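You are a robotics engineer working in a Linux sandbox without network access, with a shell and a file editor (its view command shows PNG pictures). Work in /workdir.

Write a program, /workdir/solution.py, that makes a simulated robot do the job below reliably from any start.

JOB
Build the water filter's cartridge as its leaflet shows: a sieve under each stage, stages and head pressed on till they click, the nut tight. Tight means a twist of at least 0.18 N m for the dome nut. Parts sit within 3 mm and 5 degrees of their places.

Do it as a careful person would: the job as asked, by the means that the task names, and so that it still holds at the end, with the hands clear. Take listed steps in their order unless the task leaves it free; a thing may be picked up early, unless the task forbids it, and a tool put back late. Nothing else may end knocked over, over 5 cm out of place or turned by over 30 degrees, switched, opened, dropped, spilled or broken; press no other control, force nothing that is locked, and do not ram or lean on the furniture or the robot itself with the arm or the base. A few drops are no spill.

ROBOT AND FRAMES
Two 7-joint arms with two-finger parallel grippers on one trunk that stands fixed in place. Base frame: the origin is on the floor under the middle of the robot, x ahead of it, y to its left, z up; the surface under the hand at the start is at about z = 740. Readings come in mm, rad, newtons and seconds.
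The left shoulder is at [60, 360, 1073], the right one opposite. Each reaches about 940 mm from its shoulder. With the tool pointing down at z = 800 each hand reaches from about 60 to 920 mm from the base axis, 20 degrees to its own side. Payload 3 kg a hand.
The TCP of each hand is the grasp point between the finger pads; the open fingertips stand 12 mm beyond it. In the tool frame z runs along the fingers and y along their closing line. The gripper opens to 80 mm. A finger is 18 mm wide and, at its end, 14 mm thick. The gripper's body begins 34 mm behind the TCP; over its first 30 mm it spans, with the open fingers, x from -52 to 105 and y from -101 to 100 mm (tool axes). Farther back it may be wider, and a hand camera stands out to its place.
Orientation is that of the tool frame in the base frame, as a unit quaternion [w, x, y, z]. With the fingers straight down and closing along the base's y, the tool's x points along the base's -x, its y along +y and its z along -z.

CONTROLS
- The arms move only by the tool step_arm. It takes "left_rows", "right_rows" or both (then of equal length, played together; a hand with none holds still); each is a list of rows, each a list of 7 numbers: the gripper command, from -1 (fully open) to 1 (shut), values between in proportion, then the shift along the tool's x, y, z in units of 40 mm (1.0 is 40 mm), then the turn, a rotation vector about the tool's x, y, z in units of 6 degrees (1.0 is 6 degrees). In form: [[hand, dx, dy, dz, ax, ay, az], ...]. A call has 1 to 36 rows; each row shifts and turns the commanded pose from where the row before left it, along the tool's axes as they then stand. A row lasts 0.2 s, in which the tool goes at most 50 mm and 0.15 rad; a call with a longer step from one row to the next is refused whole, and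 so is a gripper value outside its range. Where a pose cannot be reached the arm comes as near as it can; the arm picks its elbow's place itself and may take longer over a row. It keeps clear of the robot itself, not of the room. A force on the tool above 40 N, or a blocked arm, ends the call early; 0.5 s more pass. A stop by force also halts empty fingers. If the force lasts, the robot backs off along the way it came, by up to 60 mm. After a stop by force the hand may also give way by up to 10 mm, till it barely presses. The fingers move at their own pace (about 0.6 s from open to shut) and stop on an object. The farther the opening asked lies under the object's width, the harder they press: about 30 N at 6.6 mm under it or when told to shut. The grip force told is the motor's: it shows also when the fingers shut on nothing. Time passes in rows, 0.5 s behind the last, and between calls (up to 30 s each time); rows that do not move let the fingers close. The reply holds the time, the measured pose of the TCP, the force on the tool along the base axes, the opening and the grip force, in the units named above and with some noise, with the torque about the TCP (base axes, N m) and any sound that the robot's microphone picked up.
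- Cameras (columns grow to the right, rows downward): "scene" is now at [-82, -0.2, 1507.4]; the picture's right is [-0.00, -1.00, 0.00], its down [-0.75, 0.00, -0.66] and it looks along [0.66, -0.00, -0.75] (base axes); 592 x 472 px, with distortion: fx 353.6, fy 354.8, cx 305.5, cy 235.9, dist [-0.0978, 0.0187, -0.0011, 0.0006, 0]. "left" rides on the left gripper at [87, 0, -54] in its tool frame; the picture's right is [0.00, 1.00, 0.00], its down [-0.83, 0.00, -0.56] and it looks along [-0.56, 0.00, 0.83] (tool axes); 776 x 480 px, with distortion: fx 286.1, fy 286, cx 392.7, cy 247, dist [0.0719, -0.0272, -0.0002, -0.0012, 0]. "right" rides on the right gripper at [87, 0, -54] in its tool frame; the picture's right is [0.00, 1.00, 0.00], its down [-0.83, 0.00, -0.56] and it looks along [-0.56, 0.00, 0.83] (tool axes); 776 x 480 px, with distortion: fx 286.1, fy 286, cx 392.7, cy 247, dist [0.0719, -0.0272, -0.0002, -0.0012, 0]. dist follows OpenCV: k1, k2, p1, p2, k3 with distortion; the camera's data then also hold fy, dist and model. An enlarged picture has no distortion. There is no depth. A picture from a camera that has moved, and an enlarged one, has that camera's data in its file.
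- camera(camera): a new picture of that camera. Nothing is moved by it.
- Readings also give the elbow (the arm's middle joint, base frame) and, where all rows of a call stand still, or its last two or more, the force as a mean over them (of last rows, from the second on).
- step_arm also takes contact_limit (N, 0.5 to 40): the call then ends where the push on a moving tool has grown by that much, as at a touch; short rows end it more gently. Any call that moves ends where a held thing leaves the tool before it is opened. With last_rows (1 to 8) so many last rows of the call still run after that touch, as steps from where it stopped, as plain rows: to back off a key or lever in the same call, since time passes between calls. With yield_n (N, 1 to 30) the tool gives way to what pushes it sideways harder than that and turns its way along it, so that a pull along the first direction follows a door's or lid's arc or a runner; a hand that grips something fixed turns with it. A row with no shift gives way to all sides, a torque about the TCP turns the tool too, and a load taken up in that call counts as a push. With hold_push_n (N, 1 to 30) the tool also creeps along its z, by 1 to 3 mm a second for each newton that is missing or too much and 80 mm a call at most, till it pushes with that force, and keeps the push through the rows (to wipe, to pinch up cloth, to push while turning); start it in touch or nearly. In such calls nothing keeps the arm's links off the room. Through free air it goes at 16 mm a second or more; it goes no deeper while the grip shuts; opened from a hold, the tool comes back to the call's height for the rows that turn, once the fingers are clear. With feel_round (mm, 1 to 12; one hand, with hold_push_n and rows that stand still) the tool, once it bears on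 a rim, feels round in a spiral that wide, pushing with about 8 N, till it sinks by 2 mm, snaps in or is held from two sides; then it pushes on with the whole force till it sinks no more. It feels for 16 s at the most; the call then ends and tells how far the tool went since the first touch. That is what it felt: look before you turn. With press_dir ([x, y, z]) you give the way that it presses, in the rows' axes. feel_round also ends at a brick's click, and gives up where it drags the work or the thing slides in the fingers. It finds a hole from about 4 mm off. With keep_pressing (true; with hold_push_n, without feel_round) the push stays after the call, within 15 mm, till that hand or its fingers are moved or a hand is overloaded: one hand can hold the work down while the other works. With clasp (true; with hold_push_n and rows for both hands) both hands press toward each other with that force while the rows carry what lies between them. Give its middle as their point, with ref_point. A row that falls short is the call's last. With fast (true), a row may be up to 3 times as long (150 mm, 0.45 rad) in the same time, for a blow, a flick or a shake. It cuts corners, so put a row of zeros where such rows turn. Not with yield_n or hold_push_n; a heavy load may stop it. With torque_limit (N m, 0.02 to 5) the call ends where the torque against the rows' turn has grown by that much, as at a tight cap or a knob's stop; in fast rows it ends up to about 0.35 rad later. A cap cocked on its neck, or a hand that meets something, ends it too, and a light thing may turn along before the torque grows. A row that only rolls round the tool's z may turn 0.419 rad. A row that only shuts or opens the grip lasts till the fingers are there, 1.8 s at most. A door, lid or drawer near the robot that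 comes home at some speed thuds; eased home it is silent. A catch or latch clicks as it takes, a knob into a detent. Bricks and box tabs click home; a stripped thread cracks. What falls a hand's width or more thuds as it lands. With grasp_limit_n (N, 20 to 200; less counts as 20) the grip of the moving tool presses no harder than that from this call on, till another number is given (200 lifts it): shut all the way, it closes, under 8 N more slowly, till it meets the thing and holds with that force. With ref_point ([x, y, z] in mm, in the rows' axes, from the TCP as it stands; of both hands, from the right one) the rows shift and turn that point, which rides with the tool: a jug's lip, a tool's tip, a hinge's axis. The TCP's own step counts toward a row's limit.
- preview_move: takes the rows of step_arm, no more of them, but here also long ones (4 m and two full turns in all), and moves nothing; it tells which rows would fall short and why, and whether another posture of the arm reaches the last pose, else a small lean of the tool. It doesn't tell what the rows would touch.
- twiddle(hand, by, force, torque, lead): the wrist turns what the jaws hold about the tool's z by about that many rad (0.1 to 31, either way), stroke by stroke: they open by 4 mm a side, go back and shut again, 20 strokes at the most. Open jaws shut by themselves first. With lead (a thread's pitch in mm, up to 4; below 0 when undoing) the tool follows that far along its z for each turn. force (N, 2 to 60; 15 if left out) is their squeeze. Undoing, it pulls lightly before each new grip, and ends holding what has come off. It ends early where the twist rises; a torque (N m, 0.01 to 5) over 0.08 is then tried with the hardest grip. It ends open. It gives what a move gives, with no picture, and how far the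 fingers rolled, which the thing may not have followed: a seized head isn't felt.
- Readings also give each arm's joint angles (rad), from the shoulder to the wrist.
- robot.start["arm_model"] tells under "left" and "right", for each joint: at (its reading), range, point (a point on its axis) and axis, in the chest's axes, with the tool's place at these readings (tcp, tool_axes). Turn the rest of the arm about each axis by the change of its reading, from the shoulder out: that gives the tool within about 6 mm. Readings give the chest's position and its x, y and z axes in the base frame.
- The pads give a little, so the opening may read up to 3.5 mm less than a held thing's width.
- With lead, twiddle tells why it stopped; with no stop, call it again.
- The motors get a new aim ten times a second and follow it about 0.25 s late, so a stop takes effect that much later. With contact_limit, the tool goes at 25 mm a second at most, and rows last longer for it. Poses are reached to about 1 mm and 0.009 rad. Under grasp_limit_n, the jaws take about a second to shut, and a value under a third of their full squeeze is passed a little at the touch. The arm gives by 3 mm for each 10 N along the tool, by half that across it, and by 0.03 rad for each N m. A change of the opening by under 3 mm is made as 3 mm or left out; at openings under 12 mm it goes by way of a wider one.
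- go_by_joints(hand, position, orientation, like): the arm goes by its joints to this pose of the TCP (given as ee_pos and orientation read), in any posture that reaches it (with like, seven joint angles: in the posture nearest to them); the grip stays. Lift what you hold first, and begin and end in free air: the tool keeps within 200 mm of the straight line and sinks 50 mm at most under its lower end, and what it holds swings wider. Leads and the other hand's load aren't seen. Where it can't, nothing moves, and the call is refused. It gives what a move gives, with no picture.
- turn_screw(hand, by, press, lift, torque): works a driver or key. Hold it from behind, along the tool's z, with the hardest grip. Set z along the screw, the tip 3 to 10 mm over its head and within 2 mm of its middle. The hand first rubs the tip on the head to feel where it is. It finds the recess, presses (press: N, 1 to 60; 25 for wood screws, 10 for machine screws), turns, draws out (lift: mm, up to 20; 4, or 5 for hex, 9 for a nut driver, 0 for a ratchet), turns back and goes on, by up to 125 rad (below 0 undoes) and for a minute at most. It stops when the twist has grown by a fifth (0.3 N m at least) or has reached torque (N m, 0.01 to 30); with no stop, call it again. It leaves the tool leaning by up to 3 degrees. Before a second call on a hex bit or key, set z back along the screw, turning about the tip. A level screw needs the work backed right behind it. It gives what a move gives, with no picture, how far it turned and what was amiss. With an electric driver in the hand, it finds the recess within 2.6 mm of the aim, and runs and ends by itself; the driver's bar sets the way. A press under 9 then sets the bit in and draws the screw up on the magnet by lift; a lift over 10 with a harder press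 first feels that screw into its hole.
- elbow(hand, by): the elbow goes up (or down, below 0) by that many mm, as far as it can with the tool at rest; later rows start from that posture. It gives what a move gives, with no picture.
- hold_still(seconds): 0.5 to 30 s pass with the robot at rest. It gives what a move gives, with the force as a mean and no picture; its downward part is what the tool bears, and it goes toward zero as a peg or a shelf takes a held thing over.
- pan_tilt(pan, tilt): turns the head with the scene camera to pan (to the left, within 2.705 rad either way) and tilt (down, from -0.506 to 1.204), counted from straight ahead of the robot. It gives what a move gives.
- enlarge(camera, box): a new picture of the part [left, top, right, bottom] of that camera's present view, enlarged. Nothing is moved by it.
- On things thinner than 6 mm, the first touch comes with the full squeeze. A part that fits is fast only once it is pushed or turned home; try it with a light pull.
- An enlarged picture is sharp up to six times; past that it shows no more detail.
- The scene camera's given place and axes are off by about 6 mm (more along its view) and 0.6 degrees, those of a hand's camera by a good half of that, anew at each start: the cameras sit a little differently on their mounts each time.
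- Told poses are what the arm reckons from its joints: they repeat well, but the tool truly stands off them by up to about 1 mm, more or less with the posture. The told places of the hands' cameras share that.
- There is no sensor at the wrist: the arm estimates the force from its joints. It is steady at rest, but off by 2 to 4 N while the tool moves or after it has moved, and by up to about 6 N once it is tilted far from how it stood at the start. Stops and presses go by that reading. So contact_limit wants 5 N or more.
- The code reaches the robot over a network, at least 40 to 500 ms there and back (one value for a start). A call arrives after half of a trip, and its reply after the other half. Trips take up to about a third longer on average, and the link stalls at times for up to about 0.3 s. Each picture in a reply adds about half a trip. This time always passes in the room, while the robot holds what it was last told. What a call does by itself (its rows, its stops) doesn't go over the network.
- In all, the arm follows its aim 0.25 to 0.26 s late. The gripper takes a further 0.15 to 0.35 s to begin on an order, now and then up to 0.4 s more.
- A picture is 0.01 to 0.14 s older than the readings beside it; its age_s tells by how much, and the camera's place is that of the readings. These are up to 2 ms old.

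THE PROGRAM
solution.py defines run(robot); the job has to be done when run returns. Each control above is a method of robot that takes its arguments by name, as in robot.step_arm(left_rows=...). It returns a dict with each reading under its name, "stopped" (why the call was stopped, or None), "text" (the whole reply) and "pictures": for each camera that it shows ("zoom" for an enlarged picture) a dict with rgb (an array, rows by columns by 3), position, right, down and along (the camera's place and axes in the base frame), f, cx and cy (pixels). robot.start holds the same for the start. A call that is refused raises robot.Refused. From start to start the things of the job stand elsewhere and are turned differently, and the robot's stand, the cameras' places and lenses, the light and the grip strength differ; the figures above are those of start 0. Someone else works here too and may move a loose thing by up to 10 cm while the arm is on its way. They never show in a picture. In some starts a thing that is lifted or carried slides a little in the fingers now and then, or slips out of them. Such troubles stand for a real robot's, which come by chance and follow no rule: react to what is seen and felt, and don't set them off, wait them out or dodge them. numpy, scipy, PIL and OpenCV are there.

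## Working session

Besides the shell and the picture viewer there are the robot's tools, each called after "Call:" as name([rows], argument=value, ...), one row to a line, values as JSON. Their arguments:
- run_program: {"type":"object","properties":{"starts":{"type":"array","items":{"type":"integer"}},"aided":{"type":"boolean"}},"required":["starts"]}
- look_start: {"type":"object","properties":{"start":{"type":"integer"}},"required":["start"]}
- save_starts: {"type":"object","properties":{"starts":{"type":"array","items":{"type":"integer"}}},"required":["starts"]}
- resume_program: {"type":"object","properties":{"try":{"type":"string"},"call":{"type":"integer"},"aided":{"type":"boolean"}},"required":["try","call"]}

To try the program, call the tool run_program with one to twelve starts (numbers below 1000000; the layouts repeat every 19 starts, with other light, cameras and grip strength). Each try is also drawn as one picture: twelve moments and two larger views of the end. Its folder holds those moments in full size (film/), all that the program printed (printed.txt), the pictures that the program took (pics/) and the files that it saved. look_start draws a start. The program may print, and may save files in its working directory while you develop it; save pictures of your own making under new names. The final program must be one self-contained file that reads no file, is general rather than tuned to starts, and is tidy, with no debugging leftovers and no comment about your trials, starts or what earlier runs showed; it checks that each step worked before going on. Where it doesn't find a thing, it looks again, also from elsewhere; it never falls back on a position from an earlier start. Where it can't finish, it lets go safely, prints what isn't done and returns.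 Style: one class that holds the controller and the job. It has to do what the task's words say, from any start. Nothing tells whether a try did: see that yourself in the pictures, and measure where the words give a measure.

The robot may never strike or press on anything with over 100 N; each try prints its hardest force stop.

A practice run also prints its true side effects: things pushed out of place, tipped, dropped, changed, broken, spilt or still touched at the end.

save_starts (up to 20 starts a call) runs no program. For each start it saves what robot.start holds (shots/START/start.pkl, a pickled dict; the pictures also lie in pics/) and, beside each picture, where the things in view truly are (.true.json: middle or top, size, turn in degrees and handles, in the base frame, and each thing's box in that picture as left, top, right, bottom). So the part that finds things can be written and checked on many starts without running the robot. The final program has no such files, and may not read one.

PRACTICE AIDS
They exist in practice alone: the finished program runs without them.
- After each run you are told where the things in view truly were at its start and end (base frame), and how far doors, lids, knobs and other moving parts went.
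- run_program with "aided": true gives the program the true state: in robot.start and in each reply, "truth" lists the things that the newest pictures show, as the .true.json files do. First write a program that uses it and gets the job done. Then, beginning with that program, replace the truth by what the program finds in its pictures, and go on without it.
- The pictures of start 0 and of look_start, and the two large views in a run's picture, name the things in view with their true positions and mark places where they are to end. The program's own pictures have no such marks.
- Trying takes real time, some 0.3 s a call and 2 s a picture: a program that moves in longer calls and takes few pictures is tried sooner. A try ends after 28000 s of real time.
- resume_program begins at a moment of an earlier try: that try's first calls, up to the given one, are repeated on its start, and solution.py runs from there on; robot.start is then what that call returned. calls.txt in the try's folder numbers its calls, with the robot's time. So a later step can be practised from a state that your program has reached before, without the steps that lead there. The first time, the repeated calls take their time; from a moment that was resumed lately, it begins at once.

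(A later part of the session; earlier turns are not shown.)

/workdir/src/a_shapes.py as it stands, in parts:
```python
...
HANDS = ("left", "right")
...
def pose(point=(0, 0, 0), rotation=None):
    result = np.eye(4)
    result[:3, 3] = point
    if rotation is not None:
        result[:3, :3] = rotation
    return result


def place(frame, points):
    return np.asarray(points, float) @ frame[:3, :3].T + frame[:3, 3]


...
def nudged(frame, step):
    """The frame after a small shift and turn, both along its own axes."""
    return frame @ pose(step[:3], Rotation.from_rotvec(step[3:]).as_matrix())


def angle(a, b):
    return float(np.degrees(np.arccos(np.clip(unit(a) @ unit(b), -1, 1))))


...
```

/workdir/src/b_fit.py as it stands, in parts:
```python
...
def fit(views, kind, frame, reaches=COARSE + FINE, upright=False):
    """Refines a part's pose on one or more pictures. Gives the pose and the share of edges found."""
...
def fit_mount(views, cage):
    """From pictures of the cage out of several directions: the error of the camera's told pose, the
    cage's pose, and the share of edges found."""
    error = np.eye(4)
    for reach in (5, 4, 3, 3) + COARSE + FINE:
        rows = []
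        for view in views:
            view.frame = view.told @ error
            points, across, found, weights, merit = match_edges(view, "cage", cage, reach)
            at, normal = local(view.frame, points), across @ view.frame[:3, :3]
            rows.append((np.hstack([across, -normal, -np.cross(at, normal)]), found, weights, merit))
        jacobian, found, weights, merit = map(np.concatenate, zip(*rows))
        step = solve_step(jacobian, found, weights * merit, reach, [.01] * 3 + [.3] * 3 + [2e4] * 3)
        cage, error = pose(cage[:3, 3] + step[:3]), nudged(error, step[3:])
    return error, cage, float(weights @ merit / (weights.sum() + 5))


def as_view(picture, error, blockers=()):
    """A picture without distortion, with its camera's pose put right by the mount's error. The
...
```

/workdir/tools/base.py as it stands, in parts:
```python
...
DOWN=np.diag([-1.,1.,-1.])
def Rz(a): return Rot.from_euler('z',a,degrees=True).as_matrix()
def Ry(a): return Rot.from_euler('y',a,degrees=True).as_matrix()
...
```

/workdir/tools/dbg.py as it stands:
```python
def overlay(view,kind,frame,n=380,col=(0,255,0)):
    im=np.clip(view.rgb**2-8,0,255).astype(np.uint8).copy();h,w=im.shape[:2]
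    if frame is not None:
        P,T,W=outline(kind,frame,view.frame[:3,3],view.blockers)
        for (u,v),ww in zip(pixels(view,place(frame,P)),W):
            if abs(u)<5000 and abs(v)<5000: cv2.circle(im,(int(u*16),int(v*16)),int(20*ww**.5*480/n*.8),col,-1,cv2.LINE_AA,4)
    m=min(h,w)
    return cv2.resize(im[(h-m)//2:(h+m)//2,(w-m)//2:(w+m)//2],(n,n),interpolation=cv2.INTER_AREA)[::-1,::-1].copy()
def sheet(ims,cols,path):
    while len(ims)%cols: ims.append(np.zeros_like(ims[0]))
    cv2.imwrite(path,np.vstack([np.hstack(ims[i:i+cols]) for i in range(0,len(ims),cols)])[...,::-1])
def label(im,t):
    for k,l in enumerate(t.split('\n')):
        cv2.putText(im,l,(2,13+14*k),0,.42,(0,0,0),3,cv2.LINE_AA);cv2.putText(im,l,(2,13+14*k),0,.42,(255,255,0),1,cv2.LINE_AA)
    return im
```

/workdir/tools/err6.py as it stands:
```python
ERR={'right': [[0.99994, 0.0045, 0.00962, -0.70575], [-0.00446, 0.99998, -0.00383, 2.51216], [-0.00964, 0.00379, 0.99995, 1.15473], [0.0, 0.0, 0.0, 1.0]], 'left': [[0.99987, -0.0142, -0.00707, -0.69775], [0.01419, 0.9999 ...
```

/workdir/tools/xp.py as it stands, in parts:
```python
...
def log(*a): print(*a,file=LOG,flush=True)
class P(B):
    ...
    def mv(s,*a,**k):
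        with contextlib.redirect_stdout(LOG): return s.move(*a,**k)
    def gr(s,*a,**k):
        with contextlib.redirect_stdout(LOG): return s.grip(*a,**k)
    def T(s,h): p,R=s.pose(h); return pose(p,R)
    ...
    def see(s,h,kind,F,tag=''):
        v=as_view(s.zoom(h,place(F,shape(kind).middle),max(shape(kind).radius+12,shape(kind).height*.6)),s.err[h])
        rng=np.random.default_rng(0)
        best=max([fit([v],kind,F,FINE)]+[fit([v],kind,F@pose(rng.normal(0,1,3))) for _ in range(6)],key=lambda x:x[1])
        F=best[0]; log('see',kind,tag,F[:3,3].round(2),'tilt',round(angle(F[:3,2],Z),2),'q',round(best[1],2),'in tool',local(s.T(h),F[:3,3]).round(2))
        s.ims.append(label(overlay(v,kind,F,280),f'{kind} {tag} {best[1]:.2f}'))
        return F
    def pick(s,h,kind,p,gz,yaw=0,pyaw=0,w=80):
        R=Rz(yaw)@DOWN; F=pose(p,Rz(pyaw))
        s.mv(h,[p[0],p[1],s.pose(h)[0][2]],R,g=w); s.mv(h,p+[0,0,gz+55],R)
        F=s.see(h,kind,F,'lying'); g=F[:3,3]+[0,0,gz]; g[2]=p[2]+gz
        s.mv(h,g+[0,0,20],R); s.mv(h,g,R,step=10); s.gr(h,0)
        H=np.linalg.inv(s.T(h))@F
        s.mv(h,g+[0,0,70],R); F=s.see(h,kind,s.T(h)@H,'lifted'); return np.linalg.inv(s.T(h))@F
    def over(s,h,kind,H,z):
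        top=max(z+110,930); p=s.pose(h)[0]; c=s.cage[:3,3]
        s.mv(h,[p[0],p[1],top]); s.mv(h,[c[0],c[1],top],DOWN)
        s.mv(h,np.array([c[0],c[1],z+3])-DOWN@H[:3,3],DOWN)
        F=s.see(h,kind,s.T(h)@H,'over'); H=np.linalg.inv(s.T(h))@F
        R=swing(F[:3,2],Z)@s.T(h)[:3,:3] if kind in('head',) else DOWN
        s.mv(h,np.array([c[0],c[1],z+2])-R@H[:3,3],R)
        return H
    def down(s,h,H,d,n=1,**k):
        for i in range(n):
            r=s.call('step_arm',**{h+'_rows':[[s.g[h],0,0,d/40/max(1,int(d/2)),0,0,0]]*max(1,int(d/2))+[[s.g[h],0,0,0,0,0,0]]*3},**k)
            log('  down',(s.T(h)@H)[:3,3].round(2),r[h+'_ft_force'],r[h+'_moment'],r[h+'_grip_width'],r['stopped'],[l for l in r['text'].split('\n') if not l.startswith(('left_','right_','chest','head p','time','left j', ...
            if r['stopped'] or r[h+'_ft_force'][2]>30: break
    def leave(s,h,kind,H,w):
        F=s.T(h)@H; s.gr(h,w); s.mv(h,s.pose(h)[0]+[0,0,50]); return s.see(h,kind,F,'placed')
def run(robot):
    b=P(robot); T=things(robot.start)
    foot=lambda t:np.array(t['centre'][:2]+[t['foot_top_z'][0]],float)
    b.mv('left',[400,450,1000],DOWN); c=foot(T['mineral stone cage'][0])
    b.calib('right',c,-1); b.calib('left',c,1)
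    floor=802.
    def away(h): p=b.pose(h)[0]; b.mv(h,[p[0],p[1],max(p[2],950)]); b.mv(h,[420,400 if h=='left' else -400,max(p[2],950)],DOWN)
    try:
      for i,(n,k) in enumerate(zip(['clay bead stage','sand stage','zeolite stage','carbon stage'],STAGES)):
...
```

```bash
cd /workdir; sed -i 's/\[.01\] \* 3 + \[.3\] \* 3/[.01, .01, 1e6] + [.3] * 3/' src/b_fit.py
python3 - <<'E'
s=open('tools/xp.py').read()
s=s[:s.index('def run(robot)')]
s+='''
class C(P):
    """tracks the commanded pose"""
    def __init__(s,robot):
        super().__init__(robot); s.cmd={h:s.T(h) for h in HANDS}
    def call(s,name,**k):
        r=super().call(name,**k)
        if name=='step_arm':
            for h in HANDS:
                for row in k.get(h+'_rows',[]): s.cmd[h]=nudged(s.cmd[h],np.r_[np.array(row[1:4])*40,np.radians(row[4:])*6])
        if r['stopped'] or name=='twiddle': s.cmd={h:s.T(h) for h in HANDS}
        return r
    def rows(s,h,p1,R1=None,step=40,astep=.12,g=None):
        real=s.pose; s.pose=lambda h:(s.cmd[h][:3,3],s.cmd[h][:3,:3])
        try: return super().rows(h,p1,R1,step,astep,g)
        finally: s.pose=real
def brief(r): return [l for l in r['text'].split('\\n') if not l.startswith(('left','chest','head p','right_el','right_or'))]
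'''
open('tools/xp.py','w').write(s)
E
cat > tools/x2.py <<'E'
def run(robot):
    b=C(robot); b.err={h:np.array(ERR[h]) for h in HANDS}; h='right'
    b.r.start['pictures']={h:robot.camera(camera=h)['pictures'][h] for h in HANDS} if 'left_ee_pos' in robot.start else None
    b.cage=pose([635.3,-38,752])
    try:
      r=robot.preview_move(right_rows=[[0,0,0,0,0,0,0]]); log(r)
      r=robot.preview_move(right_rows=[[0,-20,0,0,0,0,0]]); log(r)
      F=b.see(h,'head',pose([635.6,-38.4,947])); c=F[:3,3]; b.cage=pose([c[0],c[1],752])
      b.mv(h,c+[0,0,55],DOWN); b.gr(h,0); H=np.linalg.inv(b.T(h))@F
      b.down(h,H,2,10); b.mv(h,b.pose(h)[0]); F=b.leave(h,'head',H,30); tip=F[2,3]+83
      b.mv(h,[480,-300,1090])
      b.gr(h,60,grasp_limit_n=20)
      H=b.pick(h,'seal',np.array([545,-170,760.]),4,w=60,yaw=90);H=b.over(h,'seal',H,tip)
      b.down(h,H,3,3,contact_limit=8); b.down(h,H,10,2,contact_limit=8);b.down(h,H,2,5,contact_limit=8); b.see(h,'seal',b.T(h)@H,'low')
      b.gr(h,60);b.mv(h,b.pose(h)[0]+[0,0,50]); b.see(h,'seal',pose(F[:3,3]+[0,0,25]),'placed')
      b.gr(h,80,grasp_limit_n=200)
      b.mv(h,[560,-300,1090])
      R=Rz(90)@Ry(-20)@DOWN; p=np.array([760,-131,752.])
      b.mv(h,[700,-280,950],R); b.mv(h,p+[0,0,22]-60*R[:,2],R); D=b.see(h,'dome',pose(p)); b.mv(h,D[:3,3]+[0,0,21],R,step=15); b.gr(h,0); H=np.linalg.inv(b.T(h))@D
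      log(brief(b.last))
      b.mv(h,[740,-200,900]);b.mv(h,[720,-200,1100]); R=Ry(-20)@DOWN
      b.mv(h,np.array([c[0],c[1],tip+10])-R@H[:3,3],R); H=np.linalg.inv(b.T(h))@b.see(h,'dome',b.T(h)@H,'over')
      b.mv(h,np.array([c[0],c[1],tip+2])-R@H[:3,3],R)
      for d in (3,3,3,10,10,10,10,2,2,2,2,2):
          r=b.mv(h,b.cmd[h][:3,3]-[0,0,d],step=3,contact_limit=8); log((b.T(h)@H)[:3,3].round(1))
          if r['stopped']: break
      b.leave(h,'dome',H,80)
      b.mv(h,[480,-300,1090])
      y=121
      H=b.pick(h,'nut',np.array([491,-306,752.]),12.5,w=40,yaw=y-180,pyaw=y);H=b.over(h,'nut',H,tip)
      b.down(h,H,1,6)
      log('NUT ON',b.last['time'])
      for k in range(4):
          r=b.call('twiddle',hand=h,by=3.14 if k==0 else 15,force=20,torque=.3,lead=1.5); log(brief(r)); b.see(h,'nut',pose([c[0],c[1],tip-5]),'tw')
    finally:
      sheet(b.ims,6,'sheet.png')
E
cat src/a_shapes.py src/b_fit.py tools/dbg.py tools/base.py tools/xp.py tools/err6.py tools/x2.py > solution.py; awk '$2>335 && $2<339' runs/007_start6/calls.txt
```

```text
251 337.0 s step_arm
252 338.0 s step_arm
253 338.1 s enlarge
```

Call:
resume_program(try="007_start6", call=252)

```text
start 6: the program ran to its end; ended at 667 s after 105 calls; force stops 0; side effects: none; picture: runs/008_start6/film.png
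truly, at the start (base frame, mm): sieve disc middle [635.0, 87.0, 758.0], turned -92.0 degrees; sieve disc middle [634.0, 172.0, 758.0], turned -92.0 degrees; sieve disc middle [507.0, 143.0, 758.0], turned 15.0 degrees; sieve disc middle [531.0, 238.0, 758.0], turned -138.0 degrees; rubber seal middle [545.0, -170.0, 762.0], turned -92.0 degrees; ceramic dome middle [760.0, -131.0, 774.0], turned -159.0 degrees; clay bead stage middle [743.0, -317.0, 775.0], turned 120.0 degrees; sand stage middle [736.0, 75.0, 775.0], turned 69.0 degrees; zeolite stage middle [645.0, -260.0, 775.0], turned -95.0 degrees; carbon stage middle [738.0, 274.0, 775.0], turned -27.0 degrees; cartridge head middle [631.0, -163.0, 793.0], turned -92.0 degrees; dome nut middle [491.0, -306.0, 762.0], turned 121.0 degrees; mineral stone cage middle [635.0, -38.0, 784.0], turned -92.0 degrees; filter parts board middle [635.0, -38.0, 750.0], turned -92.0 degrees; filter cartridge leaflet middle [900.0, -274.0, 873.0], turned -92.0 degrees; syrup stand leaflet middle [918.0, 176.0, 873.0], turned -92.0 degrees
truly, at the end (base frame, mm): rubber seal middle [603.0, 30.0, 766.0], turned 105.0 degrees; ceramic dome middle [636.0, -39.0, 995.0], turned -98.0 degrees; clay bead stage middle [636.0, -39.0, 830.0], turned -88.0 degrees; sand stage middle [636.0, -39.0, 865.0], turned -140.0 degrees; zeolite stage middle [636.0, -39.0, 900.0], turned 58.0 degrees; carbon stage middle [636.0, -39.0, 936.0], turned 126.0 degrees; cartridge head middle [636.0, -39.0, 989.0], turned -28.0 degrees; dome nut middle [636.0, -39.0, 1037.0], turned -22.0 degrees; mineral stone cage middle [636.0, -39.0, 784.0], turned -93.0 degrees; filter parts board middle [636.0, -38.0, 750.0], turned -92.0 degrees;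 syrup stand leaflet middle [918.0, 176.0, 873.0], turned -92.0 degrees; filter cartridge leaflet middle [912.0, -274.0, 873.0], turned -94.0 degrees
```

```bash
cd /workdir; L=runs/008_start6/log.txt; grep -v '^move' $L | sed "s/'right_joint angles[^']*', //; s/'right joints allow[^']*', //" | cut -c1-420 | sed -n '1,200p' | awk '/^  down/{print substr($0,1,125); next}{print}'
```

```text
{'stopped': None, 'text': 'every row is in reach', 'every row is in reach': '', 'pictures': {}}
{'stopped': None, 'text': 'right hand would fall short: row 1 (row 1: the arm is stretched; short by 661.0 mm and 0.0 rad; no clear posture reaches the last pose from here)', 'right hand would fall short': 'row 1 (row 1: the arm is stretched; short by 661.0 mm and 0.0 rad; no clear posture reaches the last pose from here)', 'pictures': {}}
see head  [635.27 -38.2  948.84] tilt 0.45 q 0.87 in tool [-0.86 -1.38 97.15]
grip right 0 9.6 30.5 None
  down [635.48 -37.99 948.64] [0.2, 0.7, 5.5] [-0.05, 0.03, -0.02] 9.6 None []
  down [635.78 -37.69 948.54] [-0.3, 0.3, 8.9] [-0.06, 0.05, -0.02] 9.6 None []
  down [635.9  -38.08 948.45] [-0.2, 0.9, 11.6] [-0.09, 0.09, -0.02] 9.6 None []
  down [636.5  -37.68 948.25] [-0.2, 0.3, 14.8] [-0.07, 0.16, -0.01] 9.6 None []
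  down [636.5  -37.58 947.35] [-0.1, 0.0, 15.4] [-0.07, 0.23, 0.03] 9.6 None ['heard: snap']
  down [636.81 -37.47 947.25] [0.0, -0.1, 18.3] [-0.07, 0.22, 0.03] 9.6 None []
  down [636.71 -37.37 946.25] [-2.3, -1.1, 21.4] [-0.04, 0.15, 0.05] 9.6 None []
  down [636.72 -37.37 946.15] [-2.3, -1.4, 23.9] [-0.03, 0.13, 0.05] 9.6 None []
  down [636.83 -37.26 946.15] [-2.6, -1.7, 27.3] [-0.06, 0.14, 0.05] 9.6 None []
  down [637.24 -37.06 946.16] [-3.2, -2.1, 30.5] [-0.07, 0.15, 0.04] 9.6 None []
grip right 30 29.6 0.1 None
see head placed [635.46 -38.82 946.42] tilt 0.47 q 0.87 in tool [ -0.37  -0.92 104.98]
grip right 60 59.6 0.1 None
see seal lying [ 545.39 -169.22  759.95] tilt 1.21 q 0.87 in tool [-1.25 -0.65 58.35]
grip right 0 39.2 16.3 None
see seal lifted [ 545.09 -164.95  826.81] tilt 1.24 q 0.86 in tool [-4.77 -0.11  6.77]
see seal over [ 635.97  -39.63 1032.79] tilt 1.47 q 0.87 in tool [-4.97 -0.33  6.91]
  down [ 635.85  -38.54 1028.28] [-1.2, 0.2, 0.9] [-0.03, -0.11, -0.02] 38.9 None []
  down [ 635.55  -38.44 1026.28] [-0.5, 0.4, 4.1] [-0.07, -0.06, -0.01] 38.9 None []
  down [ 635.67  -38.54 1024.49] [-0.8, -0.1, 6.6] [-0.04, 0.03, 0.02] 39.2 None []
  down [ 636.32  -38.32 1018.23] [0.4, 0.2, 11.5] [-0.1, 0.11, 0.0] 41.1 None []
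  down [ 636.38  -38.52 1008.5 ] [-0.9, 0.5, 0.4] [-0.05, 0.04, -0.03] 38.9 stopped in row 6 (right hand): the force on the t
  down [ 636.4   -38.3  1008.51] [-1.3, 0.3, 3.7] [-0.05, 0.04, -0.03] 38.9 None []
  down [ 636.51  -38.2  1008.52] [-1.8, 0.0, 7.2] [-0.04, 0.04, -0.03] 38.9 None []
  down [ 636.72  -37.99 1008.53] [-2.2, -0.3, 10.6] [-0.05, 0.02, -0.05] 38.9 None []
  down [ 637.12  -37.79 1008.43] [-2.7, -0.7, 13.8] [-0.07, 0.0, -0.06] 38.9 None []
  down [ 637.04  -37.79 1008.34] [-3.1, -0.7, 17.2] [-0.05, 0.01, -0.02] 38.9 None []
see seal low [ 636.74  -37.78 1008.95] tilt 2.62 q 0.46 in tool [-4.68 -0.32  6.29]
grip right 60 59.9 0.0 None
see seal placed [639.73 -38.62 967.13] tilt 22.34 q 0.22 in tool [-6.83 -1.69 98.06]
grip right 80 79.9 0.1 None
see dome  [ 760.08 -130.35  751.54] tilt 1.02 q 0.82 in tool [ 7.87 -0.61 81.85]
grip right 0 55.9 30.1 None
['time: 409.7', 'right_ee_pos: [759.9, -130.2, 773.0]', 'right_ft_force: [0.1, 1.2, -0.6]', 'right_mean force: [0.16, 1.19, -0.34]', 'right_moment: [0.05, 0.08, -0.12]', 'right_grip_width: 55.9', 'right_grasp_force: 30.1', "right joints allow a turn about the tool's z of: [4.014, -2.618]"]
see dome over [ 634.54  -37.37 1044.4 ] tilt 3.4 q 0.83 in tool [ 8.19  0.61 18.83]
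[ 635.2  -38.9 1028.9]
[ 635.3  -38.9 1025.6]
[ 635.4  -38.9 1022.7]
[ 634.6  -38.7 1012.4]
[ 634.8  -38.4 1002.3]
[635.  -38.2 993.1]
[634.6 -39.2 983. ]
[634.6 -38.7 981.3]
[634.7 -38.9 978.9]
[634.6 -38.8 977.4]
[633.8 -38.8 975.2]
[634.  -38.6 974.7]
grip right 80 79.5 0.2 None
see dome placed [634.44 -39.13 973.05] tilt 1.21 q 0.8 in tool [24.4  -0.2  68.75]
see nut lying [ 491.21 -306.06  751.85] tilt 0.48 q 0.83 in tool [ 0.47  1.5  68.54]
grip right 0 18.9 30.6 None
see nut lifted [ 490.67 -307.46  821.6 ] tilt 0.75 q 0.86 in tool [-0.89 -0.26 14.  ]
see nut over [ 634.78  -38.52 1033.72] tilt 0.46 q 0.85 in tool [-0.61 -0.02 14.27]
  down [ 634.68  -38.22 1031.22] [0.3, 1.3, 0.0] [-0.05, -0.03, 0.03] 18.9 None []
  down [ 634.58  -38.12 1029.42] [0.2, 1.3, -1.7] [-0.1, -0.02, 0.06] 18.9 None []
  down [ 634.68  -38.22 1029.32] [0.3, 1.3, 0.0] [-0.1, -0.01, 0.07] 18.9 None []
  down [ 634.68  -38.22 1029.22] [0.5, 1.1, 2.7] [-0.09, -0.01, 0.07] 18.9 None []
  down [ 634.78  -38.22 1029.12] [0.5, 1.3, 4.6] [-0.1, 0.03, 0.07] 18.9 None []
  down [ 634.41  -38.32 1029.13] [1.3, 0.6, 5.9] [-0.02, 0.05, 0.06] 18.9 None []
NUT ON 457.2
['time: 474.2', 'right_ee_pos: [636.4, -37.9, 1042.4]', 'right_ft_force: [-0.1, 0.7, 0.0]', 'right_mean force: [0.18, 0.43, 0.37]', 'right_moment: [-0.01, 0.0, -0.06]', 'right_grip_width: 31.1', 'right_grasp_force: 0.1', 'fingers rolled: 3.142', 'strokes: 3']
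see nut tw [ 626.41  -37.02 1033.81] tilt 3.75 q 0.45 in tool [9.97 0.88 8.62]
['time: 534.8', 'right_ee_pos: [633.9, -37.4, 1041.3]', 'right_ft_force: [-0.4, 0.4, 0.3]', 'right_mean force: [-0.31, 0.17, 0.05]', 'right_moment: [-0.04, 0.05, -0.13]', 'right_grip_width: 50.7', 'right_grasp_force: 0.0', 'fingers rolled: 13.963', 'strokes: 5']
see nut tw [ 637.68  -32.76 1025.33] tilt 13.26 q 0.46 in tool [ 4.19  4.51 15.91]
['time: 595.9', 'right_ee_pos: [634.0, -37.1, 1041.0]', 'right_ft_force: [-0.5, 0.2, -0.3]', 'right_mean force: [-0.43, 0.23, -0.34]', 'right_moment: [-0.07, -0.04, -0.14]', 'right_grip_width: 30.0', 'right_grasp_force: 0.0', 'fingers rolled: 14.992', 'strokes: 6']
see nut tw [ 630.49  -32.88 1030.66] tilt 4.01 q 0.44 in tool [ 5.57  1.09 10.24]
['time: 667.2', 'right_ee_pos: [633.8, -37.9, 1039.7]', 'right_ft_force: [0.1, -0.5, -1.2]', 'right_mean force: [0.18, -0.3, -1.15]', 'right_moment: [0.15, -0.07, 0.05]', 'right_grip_width: 51.1', 'right_grasp_force: 0.1', 'fingers rolled: 14.992', 'strokes: 6']
see nut tw [ 630.55  -37.71 1030.23] tilt 4.43 q 0.59 in tool [3.15 0.42 9.49]
```

View /workdir/runs/008_start6/sheet.png

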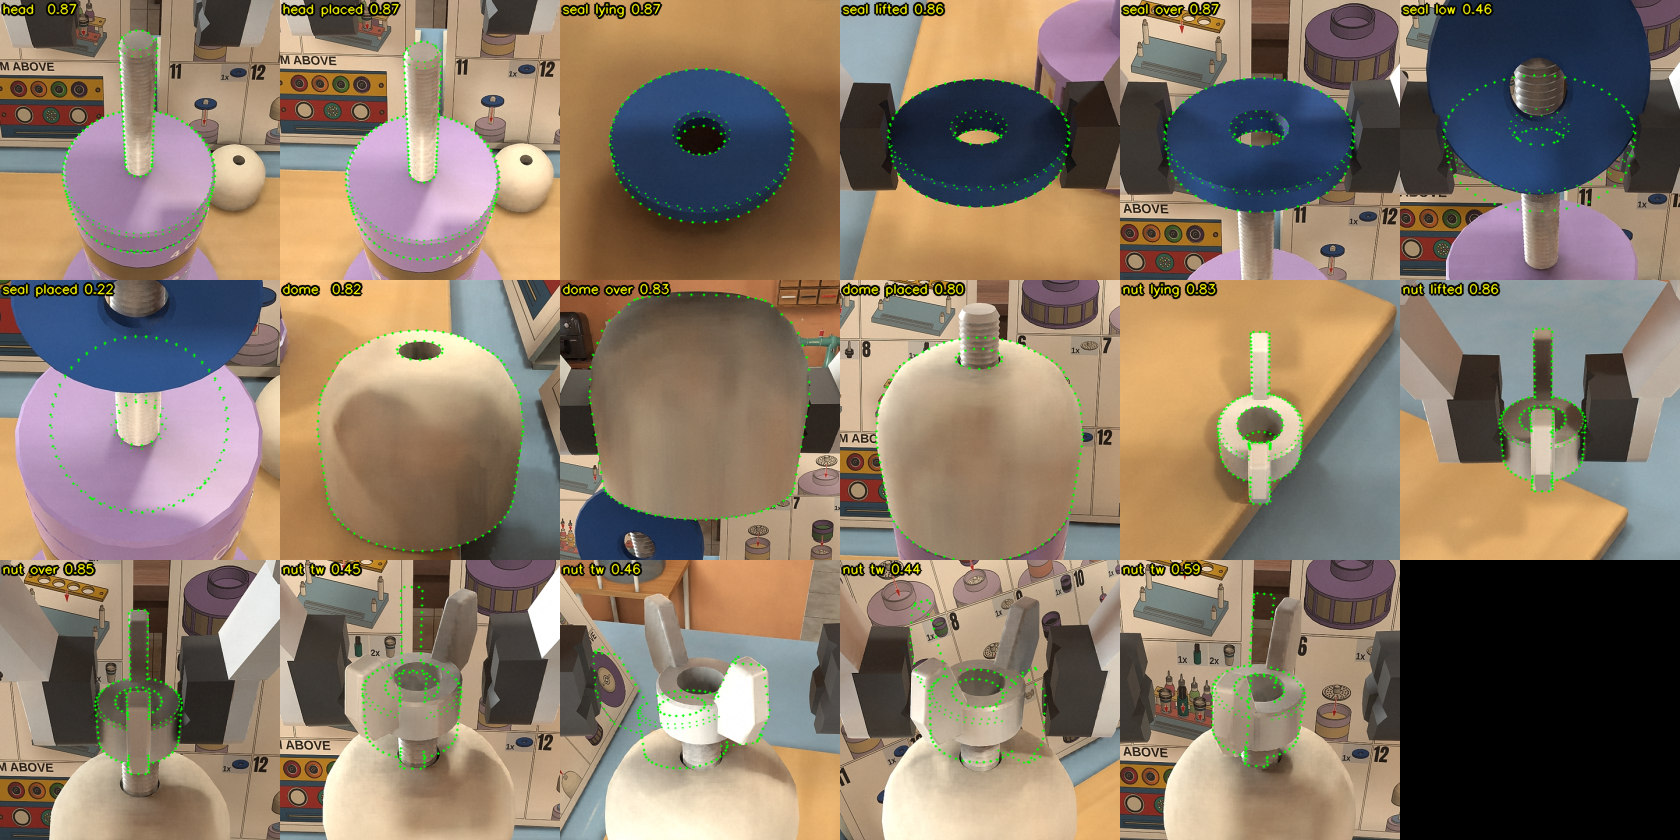

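```bash
cd /workdir; cat > tools/x2.py <<'E'
def run(robot):
    b=C(robot); b.err={h:np.array(ERR[h]) for h in HANDS}; h='right'
    b.r.start['pictures']={h:robot.camera(camera=h)['pictures'][h] for h in HANDS}
    try:
      F=b.see(h,'head',pose([635.6,-38.4,947])); c=F[:3,3]; b.cage=pose([c[0],c[1],752])
      b.mv(h,c+[0,0,55],DOWN); b.gr(h,0); H=np.linalg.inv(b.T(h))@F
      b.down(h,H,17); b.mv(h,b.pose(h)[0]); F=b.leave(h,'head',H,30); tip=F[2,3]+83; c=F[:3,3]
      b.mv(h,[480,-300,1090]); R=Rz(90)@DOWN; p=np.array([545,-170,760.])
      b.mv(h,p+[0,0,330],R,g=60); b.mv(h,p+[0,0,60],R); S=b.see(h,'seal',pose(p)); b.mv(h,S[:3,3]+[0,0,5],R,step=15); b.gr(h,39)
      H=np.linalg.inv(b.T(h))@pose(S[:3,3]); log('H',H[:3,3]); b.see(h,'seal',S,'shut')
      b.mv(h,p+[0,0,330]);b.mv(h,[c[0],c[1],1090],DOWN); b.mv(h,np.array([c[0],c[1],tip+2])-DOWN@H[:3,3],DOWN); b.see(h,'seal',b.T(h)@H,'over')
      b.down(h,H,2,4,contact_limit=8); b.down(h,H,10,3,contact_limit=8);b.down(h,H,2,3,contact_limit=8); b.see(h,'seal',b.T(h)@H,'low')
      b.gr(h,60);b.mv(h,b.pose(h)[0]+[0,0,30]); b.see(h,'seal',pose(F[:3,3]+[0,0,25]),'placed')
      b.mv(h,b.pose(h)[0]+[0,0,40])
      b.mv(h,[560,-300,1090],g=80)
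      R=Rz(90)@Ry(-20)@DOWN; p=np.array([760,-131,752.])
      b.mv(h,[700,-280,950],R); b.mv(h,p+[0,0,22]-60*R[:,2],R); D=b.see(h,'dome',pose(p)); b.mv(h,D[:3,3]+[0,0,21],R,step=15); b.gr(h,0); H=np.linalg.inv(b.T(h))@D
      b.mv(h,[740,-200,900]);b.mv(h,[720,-200,1100]); R=Ry(-20)@DOWN
      b.mv(h,np.array([c[0],c[1],tip+10])-R@H[:3,3],R)
      b.mv(h,np.array([c[0],c[1],tip+2])-R@H[:3,3],R)
      for d in (9,40,3,3,3):
          r=b.mv(h,b.cmd[h][:3,3]-[0,0,d],step=3,contact_limit=8); log((b.T(h)@H)[:3,3].round(1))
          if r['stopped']: break
      b.leave(h,'dome',H,80)
      b.mv(h,[480,-300,1090])
      y=121
      H=b.pick(h,'nut',np.array([491,-306,752.]),12.5,w=40,yaw=y-180,pyaw=y)
      RL=Rz(-65)@Ry(-88)@DOWN; P0=c+[0,0,17]
      b.mv('left',P0-90*RL[:,2],RL,g=80); b.mv('left',P0,RL,step=15); b.gr('left',0); log([l for l in b.last['text'].split('\n') if l.startswith('left')])
      H=b.over(h,'nut',H,tip); R0=Rz(90)@DOWN; b.mv(h,np.array([c[0],c[1],tip+2])-R0@H[:3,3],R0)
      b.down(h,H,1,4)
      log('NUT ON',b.last['time'])
      dz=0
      for k in range(14):
          for j in range(2):
              r=b.call('step_arm',right_rows=[[1,0,0,.75/8/40,0,0,180/8/6]]*4,torque_limit=.25)
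              log('turn',k,(b.T(h)@H)[:3,3].round(1),r['right_ft_force'],r['right_moment'],r['left_moment'],r['right_grip_width'],r['stopped'],r.get('heard'))
              if r['stopped']: break
          if r['stopped']: break
          b.gr(h,52); b.call('step_arm',right_rows=[[b.g[h],0,0,0,0,0,-180/8/6]]*8); b.gr(h,0)
      log('TIGHT',b.last['time'])
      for k in range(16):
          r=b.call('step_arm',right_rows=[[1,0,0,0,0,0,1.]]+[[1,0,0,0,0,0,0]]*3)
          log('more',k,round(np.degrees(np.arctan2(*b.T(h)[1::-1,1])),1),r['right_ft_force'],r['right_moment'],r['left_moment'],r['right_grip_width'],r['stopped'],r.get('heard'))
      b.gr(h,52); b.see(h,'nut',b.T(h)@H,'end')
    finally:
      sheet(b.ims,6,'sheet.png')
E
cat src/a_shapes.py src/b_fit.py tools/dbg.py tools/base.py tools/xp.py tools/err6.py tools/x2.py > solution.py
```

```text
(no output)
```

Call:
resume_program(try="007_start6", call=252)

```text
start 6: the program ran to its end; ended at 528 s after 122 calls; force stops 1, the hardest at 40 N; side effects: fc stage3 is still touched; fc head is still touched; picture: runs/009_start6/film.png
truly, at the start (base frame, mm): sieve disc middle [635.0, 87.0, 758.0], turned -92.0 degrees; sieve disc middle [634.0, 172.0, 758.0], turned -92.0 degrees; sieve disc middle [507.0, 143.0, 758.0], turned 15.0 degrees; sieve disc middle [531.0, 238.0, 758.0], turned -138.0 degrees; rubber seal middle [545.0, -170.0, 762.0], turned -92.0 degrees; ceramic dome middle [760.0, -131.0, 774.0], turned -159.0 degrees; clay bead stage middle [743.0, -317.0, 775.0], turned 120.0 degrees; sand stage middle [736.0, 75.0, 775.0], turned 69.0 degrees; zeolite stage middle [645.0, -260.0, 775.0], turned -95.0 degrees; carbon stage middle [738.0, 274.0, 775.0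], turned -27.0 degrees; cartridge head middle [631.0, -163.0, 793.0], turned -92.0 degrees; dome nut middle [491.0, -306.0, 762.0], turned 121.0 degrees; mineral stone cage middle [635.0, -38.0, 784.0], turned -92.0 degrees; filter parts board middle [635.0, -38.0, 750.0], turned -92.0 degrees; filter cartridge leaflet middle [900.0, -274.0, 873.0], turned -92.0 degrees; syrup stand leaflet middle [918.0, 176.0, 873.0], turned -92.0 degrees
truly, at the end (base frame, mm): ceramic dome middle [637.0, -40.0, 1001.0], turned 102.0 degrees; clay bead stage middle [636.0, -39.0, 830.0], turned 119.0 degrees; sand stage middle [636.0, -39.0, 865.0], turned 68.0 degrees; zeolite stage middle [636.0, -39.0, 900.0], turned -95.0 degrees; carbon stage middle [636.0, -39.0, 936.0], turned -26.0 degrees; cartridge head middle [636.0, -40.0, 989.0], turned 180.0 degrees; dome nut middle [637.0, -40.0, 1037.0], turned 106.0 degrees; mineral stone cage middle [636.0, -39.0, 784.0], turned -93.0 degrees; filter parts board middle [636.0, -38.0, 750.0], turned -92.0 degrees; syrup stand leaflet middle [918.0, 176.0, 873.0], turned -92.0 degrees; filter cartridge leaflet middle [904.0, -273.0, 873.0], turned -93.0 degrees
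```

```bash
cd /workdir; L=runs/009_start6/log.txt; grep -v '^move' $L | sed "s/(right hand)//; s/stopped in row/STOP/" | cut -c1-230 | awk '/^  down/{print substr($0,1,100); next}{print}' | grep -v 'grip right'
```

```text
see head  [635.34 -38.09 948.95] tilt 0.48 q 0.87 in tool [-0.93 -1.28 97.04]
  down [636.89 -37.17 946.26] [-3.6, -0.8, 25.8] [-0.13, 0.24, -0.05] 9.6 None ['heard: snap']
see head placed [635.18 -39.01 946.45] tilt 0.53 q 0.86 in tool [  0.84  -0.42 104.64]
see seal  [ 545.27 -169.26  760.15] tilt 1.24 q 0.87 in tool [-2.23 -1.35 59.84]
H [-0.84789662 -1.0774092   5.14643688]
see seal shut [ 544.42 -166.91  758.94] tilt 0.03 q 0.87 in tool [-3.2  -0.22  6.35]
see seal over [ 637.7   -39.92 1030.74] tilt 0.18 q 0.86 in tool [-3.42 -0.44  6.55]
  down [ 635.13  -40.67 1029.85] [-0.2, 0.6, 1.7] [-0.04, 0.05, -0.05] 40.7 None []
  down [ 635.03  -40.77 1028.05] [-1.1, 1.4, 1.9] [-0.04, -0.05, -0.1] 40.7 None []
  down [ 635.34  -40.47 1026.55] [-0.1, 1.1, 3.9] [-0.08, 0.06, -0.06] 41.4 None []
  down [ 635.34  -40.47 1025.75] [0.2, 0.6, 5.5] [-0.04, 0.09, -0.05] 41.4 None []
  down [ 635.65  -39.96 1018.05] [-0.1, -0.3, 9.8] [-0.03, 0.04, -0.02] 41.4 None []
  down [ 635.76  -39.76 1008.05] [0.0, -0.1, 9.3] [-0.04, 0.06, -0.03] 41.4 None []
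  down [635.55 -39.46 997.55] [0.0, -0.5, 9.1] [0.08, 0.08, 0.02] 41.4 None []
  down [634.95 -39.85 996.05] [0.1, -0.5, 9.4] [0.13, 0.02, 0.0] 41.4 None []
  down [635.35 -40.15 994.15] [-0.1, -0.3, 9.2] [0.07, 0.06, 0.04] 41.4 None []
  down [635.75 -39.45 992.45] [-0.7, -1.1, 10.2] [0.04, -0.01, 0.02] 41.4 None []
see seal low [636.77 -38.59 993.27] tilt 0.67 q 0.81 in tool [-1.87 -0.22  4.32]
see seal placed [630.09 -36.88 970.68] tilt 9.25 q 0.23 in tool [ 4.91  3.32 57.02]
see dome  [ 760.03 -130.56  751.86] tilt 1.01 q 0.83 in tool [ 6.12 -0.8  82.  ]
[ 636.1  -39.  1022.9]
[635.8 -38.5 997.1]
see dome placed [635.75 -39.5  997.32] tilt 1.21 q 0.8 in tool [24.94  2.38 86.56]
see nut lying [ 490.91 -306.29  751.56] tilt 0.39 q 0.84 in tool [-0.98  1.6  68.04]
see nut lifted [ 489.81 -308.77  821.82] tilt 0.93 q 0.83 in tool [-2.34 -0.54 12.88]
grip left 0 57.0 31.1 None
['left_ee_pos: [635.6, -39.2, 962.9]', 'left_orientation: [0.586, 0.386, 0.607, -0.373]', 'left_ft_force: [0.7, -1.8, -0.5]', 'left_mean force: [0.66, -1.86, -0.57]', 'left_moment: [-0.22, -0.18, -0.06]', 'left_grip_width: 57.0', 
see nut over [ 635.57  -38.23 1035.93] tilt 0.28 q 0.86 in tool [-1.77 -0.08 12.27]
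  down [ 636.09  -40.49 1032.24] [-0.8, 1.8, 5.9] [-0.2, 0.14, -0.1] 18.9 None ['stops so far: 1, th
  down [ 635.8   -40.31 1032.24] [0.4, 0.7, 6.9] [-0.19, 0.17, -0.1] 18.9 None ['stops so far: 1, th
  down [ 635.89  -40.49 1031.54] [-1.3, 0.5, 7.7] [-0.08, 0.14, -0.08] 18.9 None ['stops so far: 1, 
  down [ 635.7   -40.18 1031.04] [-0.7, -0.6, 7.6] [-0.06, 0.07, -0.09] 18.9 None ['stops so far: 1,
NUT ON 451.4
turn 0 [ 637.1  -41.8 1028.8] [-1.2, -1.8, 5.2] [0.06, 0.04, -0.02] [-0.05, -0.06, -0.04] 18.9 None None
turn 0 [ 635.2  -44.2 1028.9] [-1.9, -0.6, 5.3] [0.1, 0.05, -0.04] [-0.04, 0.01, -0.11] 18.9 None None
turn 1 [ 636.3  -41.5 1027.9] [-3.3, -0.4, 5.1] [-0.07, 0.08, -0.08] [-0.07, 0.09, -0.02] 18.9 None None
turn 1 [ 635.   -42.9 1027.2] [-0.9, 1.4, 4.9] [0.01, 0.09, -0.02] [-0.04, 0.07, -0.03] 18.9 None None
turn 2 [ 635.3  -39.6 1026.7] [-5.3, 2.1, 3.9] [0.02, -0.06, -0.13] [-0.04, 0.21, 0.04] 18.9 None None
turn 2 [ 634.4  -41.5 1027.2] [-0.6, 3.7, 3.7] [-0.05, 0.03, -0.06] [-0.04, -0.19, -0.08] 18.9 None None
turn 3 [ 635.7  -39.9 1025.9] [-5.5, 3.8, 4.8] [0.21, 0.01, -0.08] [-0.21, 0.09, -0.18] 18.9 None None
turn 3 [ 635.1  -40.8 1025.4] [-0.6, 5.4, 3.1] [-0.08, 0.03, -0.08] [0.19, -0.2, -0.06] 18.9 None None
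turn 4 [ 635.8  -39.8 1025. ] [-2.2, 2.6, 2.7] [0.15, 0.08, -0.06] [-0.12, -0.02, 0.04] 18.9 None None
turn 4 [ 634.5  -41.5 1024.7] [1.3, 6.0, 1.9] [0.02, -0.03, -0.05] [0.26, -0.23, -0.09] 18.9 None None
turn 5 [ 635.3  -40.1 1024. ] [-2.4, 3.0, 3.7] [0.09, 0.19, -0.05] [0.0, -0.08, -0.09] 18.9 None None
turn 5 [ 634.8  -41.4 1023.7] [0.4, 5.7, 0.7] [-0.02, 0.16, -0.05] [0.23, -0.36, -0.09] 18.9 None None
turn 6 [ 635.8  -39.9 1023. ] [0.1, 0.2, -0.1] [-0.01, 0.01, -0.12] [-0.19, -0.13, 0.03] 19.2 STOP 4 : the torque grew by the amount asked; the commanded pose is now the measured one None
TIGHT 504.6
more 0 104.5 [0.5, 0.9, 0.1] [-0.14, 0.15, -0.09] [-0.18, -0.18, 0.01] 18.9 None None
more 1 98.8 [0.6, 0.2, -1.2] [0.03, 0.13, -0.05] [-0.19, -0.16, 0.06] 18.9 None None
more 2 92.7 [0.6, 1.2, 0.1] [-0.03, 0.12, -0.06] [-0.17, -0.17, 0.01] 18.9 None None
more 3 86.6 [1.4, 0.2, 0.7] [0.06, 0.18, 0.01] [-0.16, -0.18, 0.06] 18.9 None None
more 4 80.6 [2.0, 0.6, -0.2] [0.04, 0.24, -0.1] [-0.12, -0.2, 0.11] 18.9 None None
more 5 74.5 [0.7, 2.4, -0.5] [0.05, 0.07, -0.21] [-0.11, -0.17, 0.24] 18.9 None None
more 6 68.6 [0.8, 2.4, -0.4] [-0.04, 0.09, -0.17] [-0.13, -0.16, 0.17] 18.9 None None
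more 7 62.5 [0.7, 4.7, 0.2] [-0.06, 0.07, -0.07] [-0.05, -0.15, 0.21] 18.9 None None
more 8 56.8 [1.6, 2.5, -0.4] [0.03, 0.0, -0.05] [-0.09, -0.12, 0.12] 19.2 None None
more 9 50.5 [0.9, 4.6, -0.5] [-0.2, 0.07, -0.05] [-0.06, -0.17, 0.16] 19.2 None None
more 10 44.6 [0.9, 2.6, -0.5] [0.16, 0.04, -0.05] [-0.07, -0.14, 0.07] 19.2 None None
more 11 38.6 [0.8, 2.2, -0.6] [0.11, -0.04, 0.01] [0.01, -0.14, 0.06] 19.2 None None
more 12 32.8 [-0.3, 3.7, -0.8] [0.02, -0.16, -0.05] [0.1, -0.12, 0.03] 19.2 None None
more 13 26.5 [3.5, 3.2, 0.3] [0.07, 0.02, 0.01] [-0.01, -0.17, 0.09] 19.2 None None
more 14 20.7 [1.5, 3.8, -0.5] [0.05, 0.03, 0.03] [0.04, -0.19, 0.08] 19.2 None None
more 15 14.4 [1.7, 3.1, -0.5] [0.0, -0.17, -0.07] [0.02, -0.2, 0.01] 19.2 None None
see nut end [ 636.01  -40.69 1023.03] tilt 0.38 q 0.64 in tool [-1.74  0.64 12.16]
```

View /workdir/runs/009_start6/sheet.png

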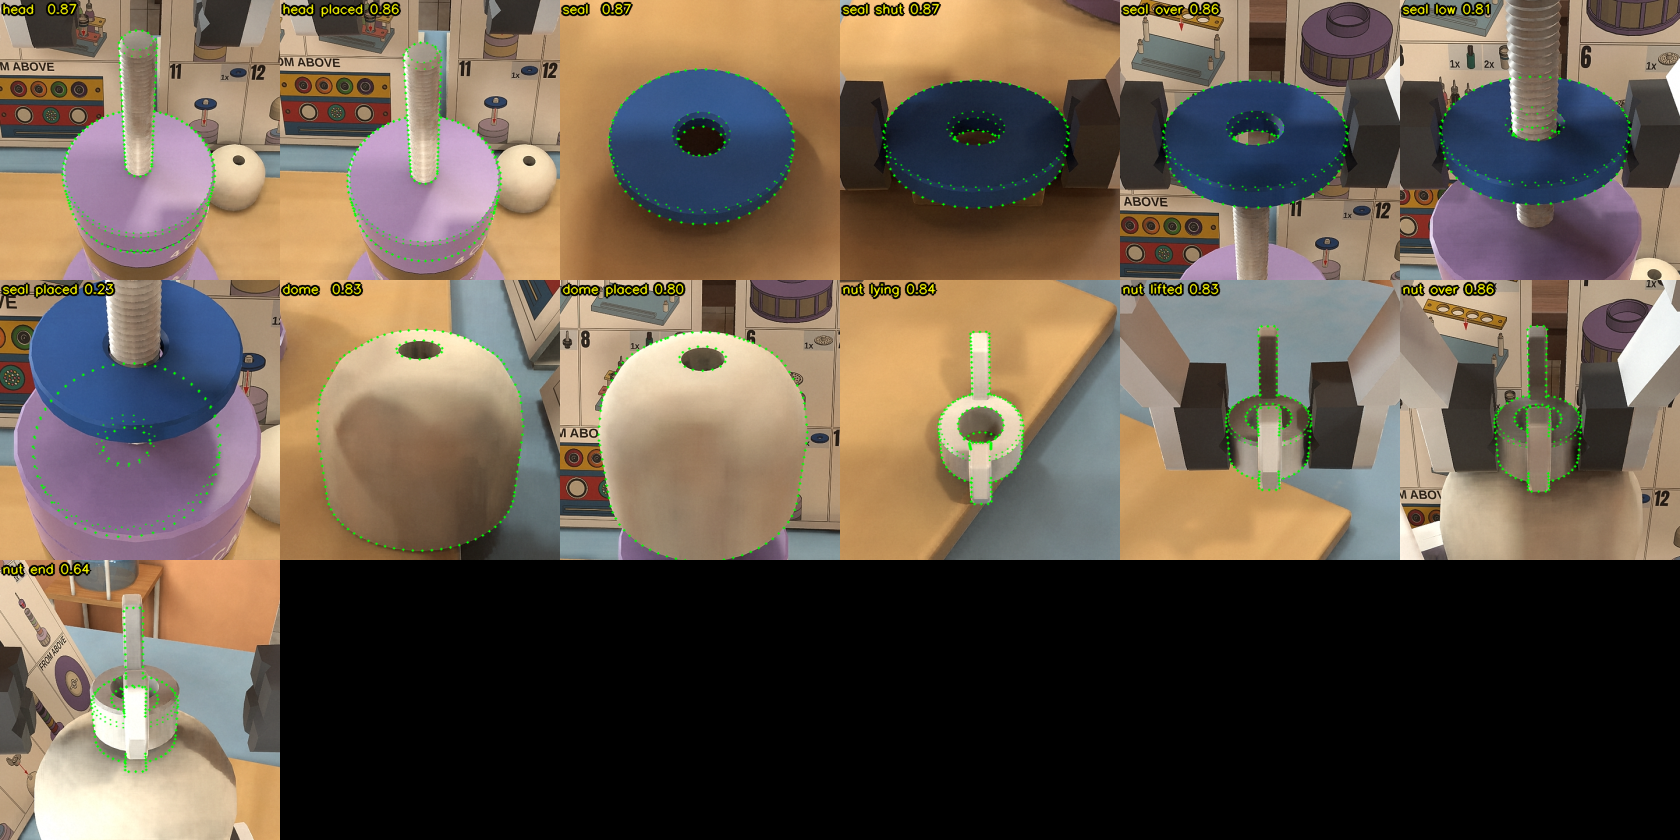

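```bash
cd /workdir; python3 - <<'E'
s=open('tools/x2.py').read()
a=s.index("      b.gr(h,60);b.mv(h,b.pose(h)[0]+[0,0,30])"); e=s.index("      b.mv(h,[560,-300,1090],g=80)")
s=s[:a]+'''      b.gr(h,60);b.mv(h,[c[0],c[1],tip+30]); R=Ry(-50)@DOWN; K=np.array([7,0,10.])
      b.mv(h,np.array([c[0],c[1],tip+10])-R@K,R,g=18); b.mv(h,np.array([c[0],c[1],tip-25])-R@K,R,step=10)
      for d in [3]*12:
          r=b.mv(h,b.cmd[h][:3,3]-[0,0,d],step=3); log('push',place(b.T(h),K).round(1),r['right_ft_force'],r.get('heard'))
          if r['stopped'] or r['right_ft_force'][2]>17: break
      b.mv(h,b.cmd[h][:3,3]+[0,0,25]); b.see(h,'seal',pose(F[:3,3]+[0,0,25]),'placed')
      b.mv(h,b.pose(h)[0]+[0,0,70])
'''+s[e:]
s=s.replace("b.down(h,H,2,4,contact_limit=8); b.down(h,H,10,3,contact_limit=8);b.down(h,H,2,3,contact_limit=8);","b.down(h,H,8);b.gr(h,0);b.down(h,H,15,2);")
s=s.replace("for d in (9,40,3,3,3):","for d in (9,40,3,3,3,3):")
a=s.index("      H=b.over(h,'nut',H,tip); R0"); e=s.index("    finally")
s=s[:a]+'''      H=b.over(h,'nut',H,tip); R0=Rz(90)@DOWN; b.mv(h,np.array([c[0],c[1],tip+2])-R0@H[:3,3],R0)
      b.down(h,H,1,5)
      log('NUT ON',b.last['time'])
      def nut():
          F=b.T(h)@H; v=as_view(b.zoom(h,F[:3,3]+[0,0,10],30),b.err[h])
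          F,q=max([fit([v],'nut',pose([c[0],c[1],F[2,3]+dz],F[:3,:3])) for dz in(-3,-1.5,0,1.5,3)],key=lambda x:x[1])
          e=v.frame[:3,3]; m=F[:3,3]; k=np.linalg.norm(c[:2]-e[:2])/np.linalg.norm(m[:2]-e[:2]); z=e[2]+(m[2]-e[2])*k
          log('   nut',m.round(1),round(z,2),round(q,2),round(angle(F[:3,2],Z),1)); b.ims.append(overlay(v,'nut',F,280)); return z
      for k in range(16):
          for j in range(2):
              r=b.call('step_arm',right_rows=[[1,0,0,.75/8/40,0,0,180/8/6]]*4,torque_limit=.4,ref_point=[float(H[0,3]),0,0])
              b.cmd[h]=b.T(h) if k==0 else b.cmd[h]
              log('turn',k,b.T(h)[:3,3].round(1),r['right_ft_force'],r['right_moment'],r['left_moment'],r['right_grip_width'],r['stopped'],r.get('heard'))
              if r['stopped']: break
          if r['stopped']: break
          b.gr(h,52); z=nut(); H[:3,3]=[0,0,13]; b.mv(h,[c[0],c[1],z+13]); b.call('step_arm',right_rows=[[b.g[h],0,0,0,0,0,-180/8/6]]*8); b.gr(h,0)
      log('TIGHT',b.last['time'])
      for k in range(14):
          r=b.call('step_arm',right_rows=[[1,0,0,0,0,0,1.]]+[[1,0,0,0,0,0,0]]*3)
          log('more',k,round(np.degrees(np.arctan2(*b.T(h)[1::-1,1])),1),r['right_ft_force'],r['right_moment'],r['left_moment'],r['right_grip_width'],r['stopped'],r.get('heard'))
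      b.gr(h,52); nut()
'''+s[e:]
open('tools/x2.py','w').write(s)
E
cat src/a_shapes.py src/b_fit.py tools/dbg.py tools/base.py tools/xp.py tools/err6.py tools/x2.py > solution.py
```

```text
(no output)
```

Call:
resume_program(try="007_start6", call=252)

```text
start 6: the program ran to its end; ended at 576 s after 174 calls; force stops 0; side effects: fc stage3 is still touched; fc head is still touched; picture: runs/010_start6/film.png
truly, at the start (base frame, mm): sieve disc middle [635.0, 87.0, 758.0], turned -92.0 degrees; sieve disc middle [634.0, 172.0, 758.0], turned -92.0 degrees; sieve disc middle [507.0, 143.0, 758.0], turned 15.0 degrees; sieve disc middle [531.0, 238.0, 758.0], turned -138.0 degrees; rubber seal middle [545.0, -170.0, 762.0], turned -92.0 degrees; ceramic dome middle [760.0, -131.0, 774.0], turned -159.0 degrees; clay bead stage middle [743.0, -317.0, 775.0], turned 120.0 degrees; sand stage middle [736.0, 75.0, 775.0], turned 69.0 degrees; zeolite stage middle [645.0, -260.0, 775.0], turned -95.0 degrees; carbon stage middle [738.0, 274.0, 775.0], turned -27.0 degrees; cartridge head middle [631.0, -163.0, 793.0], turned -92.0 degrees; dome nut middle [491.0, -306.0, 762.0], turned 121.0 degrees; mineral stone cage middle [635.0, -38.0, 784.0], turned -92.0 degrees; filter parts board middle [635.0, -38.0, 750.0], turned -92.0 degrees; filter cartridge leaflet middle [900.0, -274.0, 873.0], turned -92.0 degrees; syrup stand leaflet middle [918.0, 176.0, 873.0], turned -92.0 degrees
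truly, at the end (base frame, mm): ceramic dome middle [635.0, -39.0, 1000.0], turned 100.0 degrees; clay bead stage middle [636.0, -39.0, 830.0], turned 118.0 degrees; sand stage middle [635.0, -39.0, 865.0], turned 67.0 degrees; zeolite stage middle [635.0, -39.0, 900.0], turned -96.0 degrees; carbon stage middle [635.0, -39.0, 936.0], turned -27.0 degrees; cartridge head middle [635.0, -39.0, 989.0], turned 172.0 degrees; dome nut middle [635.0, -39.0, 1033.0], turned -139.0 degrees; mineral stone cage middle [636.0, -39.0, 784.0], turned -93.0 degrees; filter parts board middle [636.0, -38.0, 750.0], turned -92.0 degrees; syrup stand leaflet middle [918.0, 176.0, 873.0], turned -92.0 degrees; filter cartridge leaflet middle [911.0, -273.0, 873.0], turned -93.0 degrees
```

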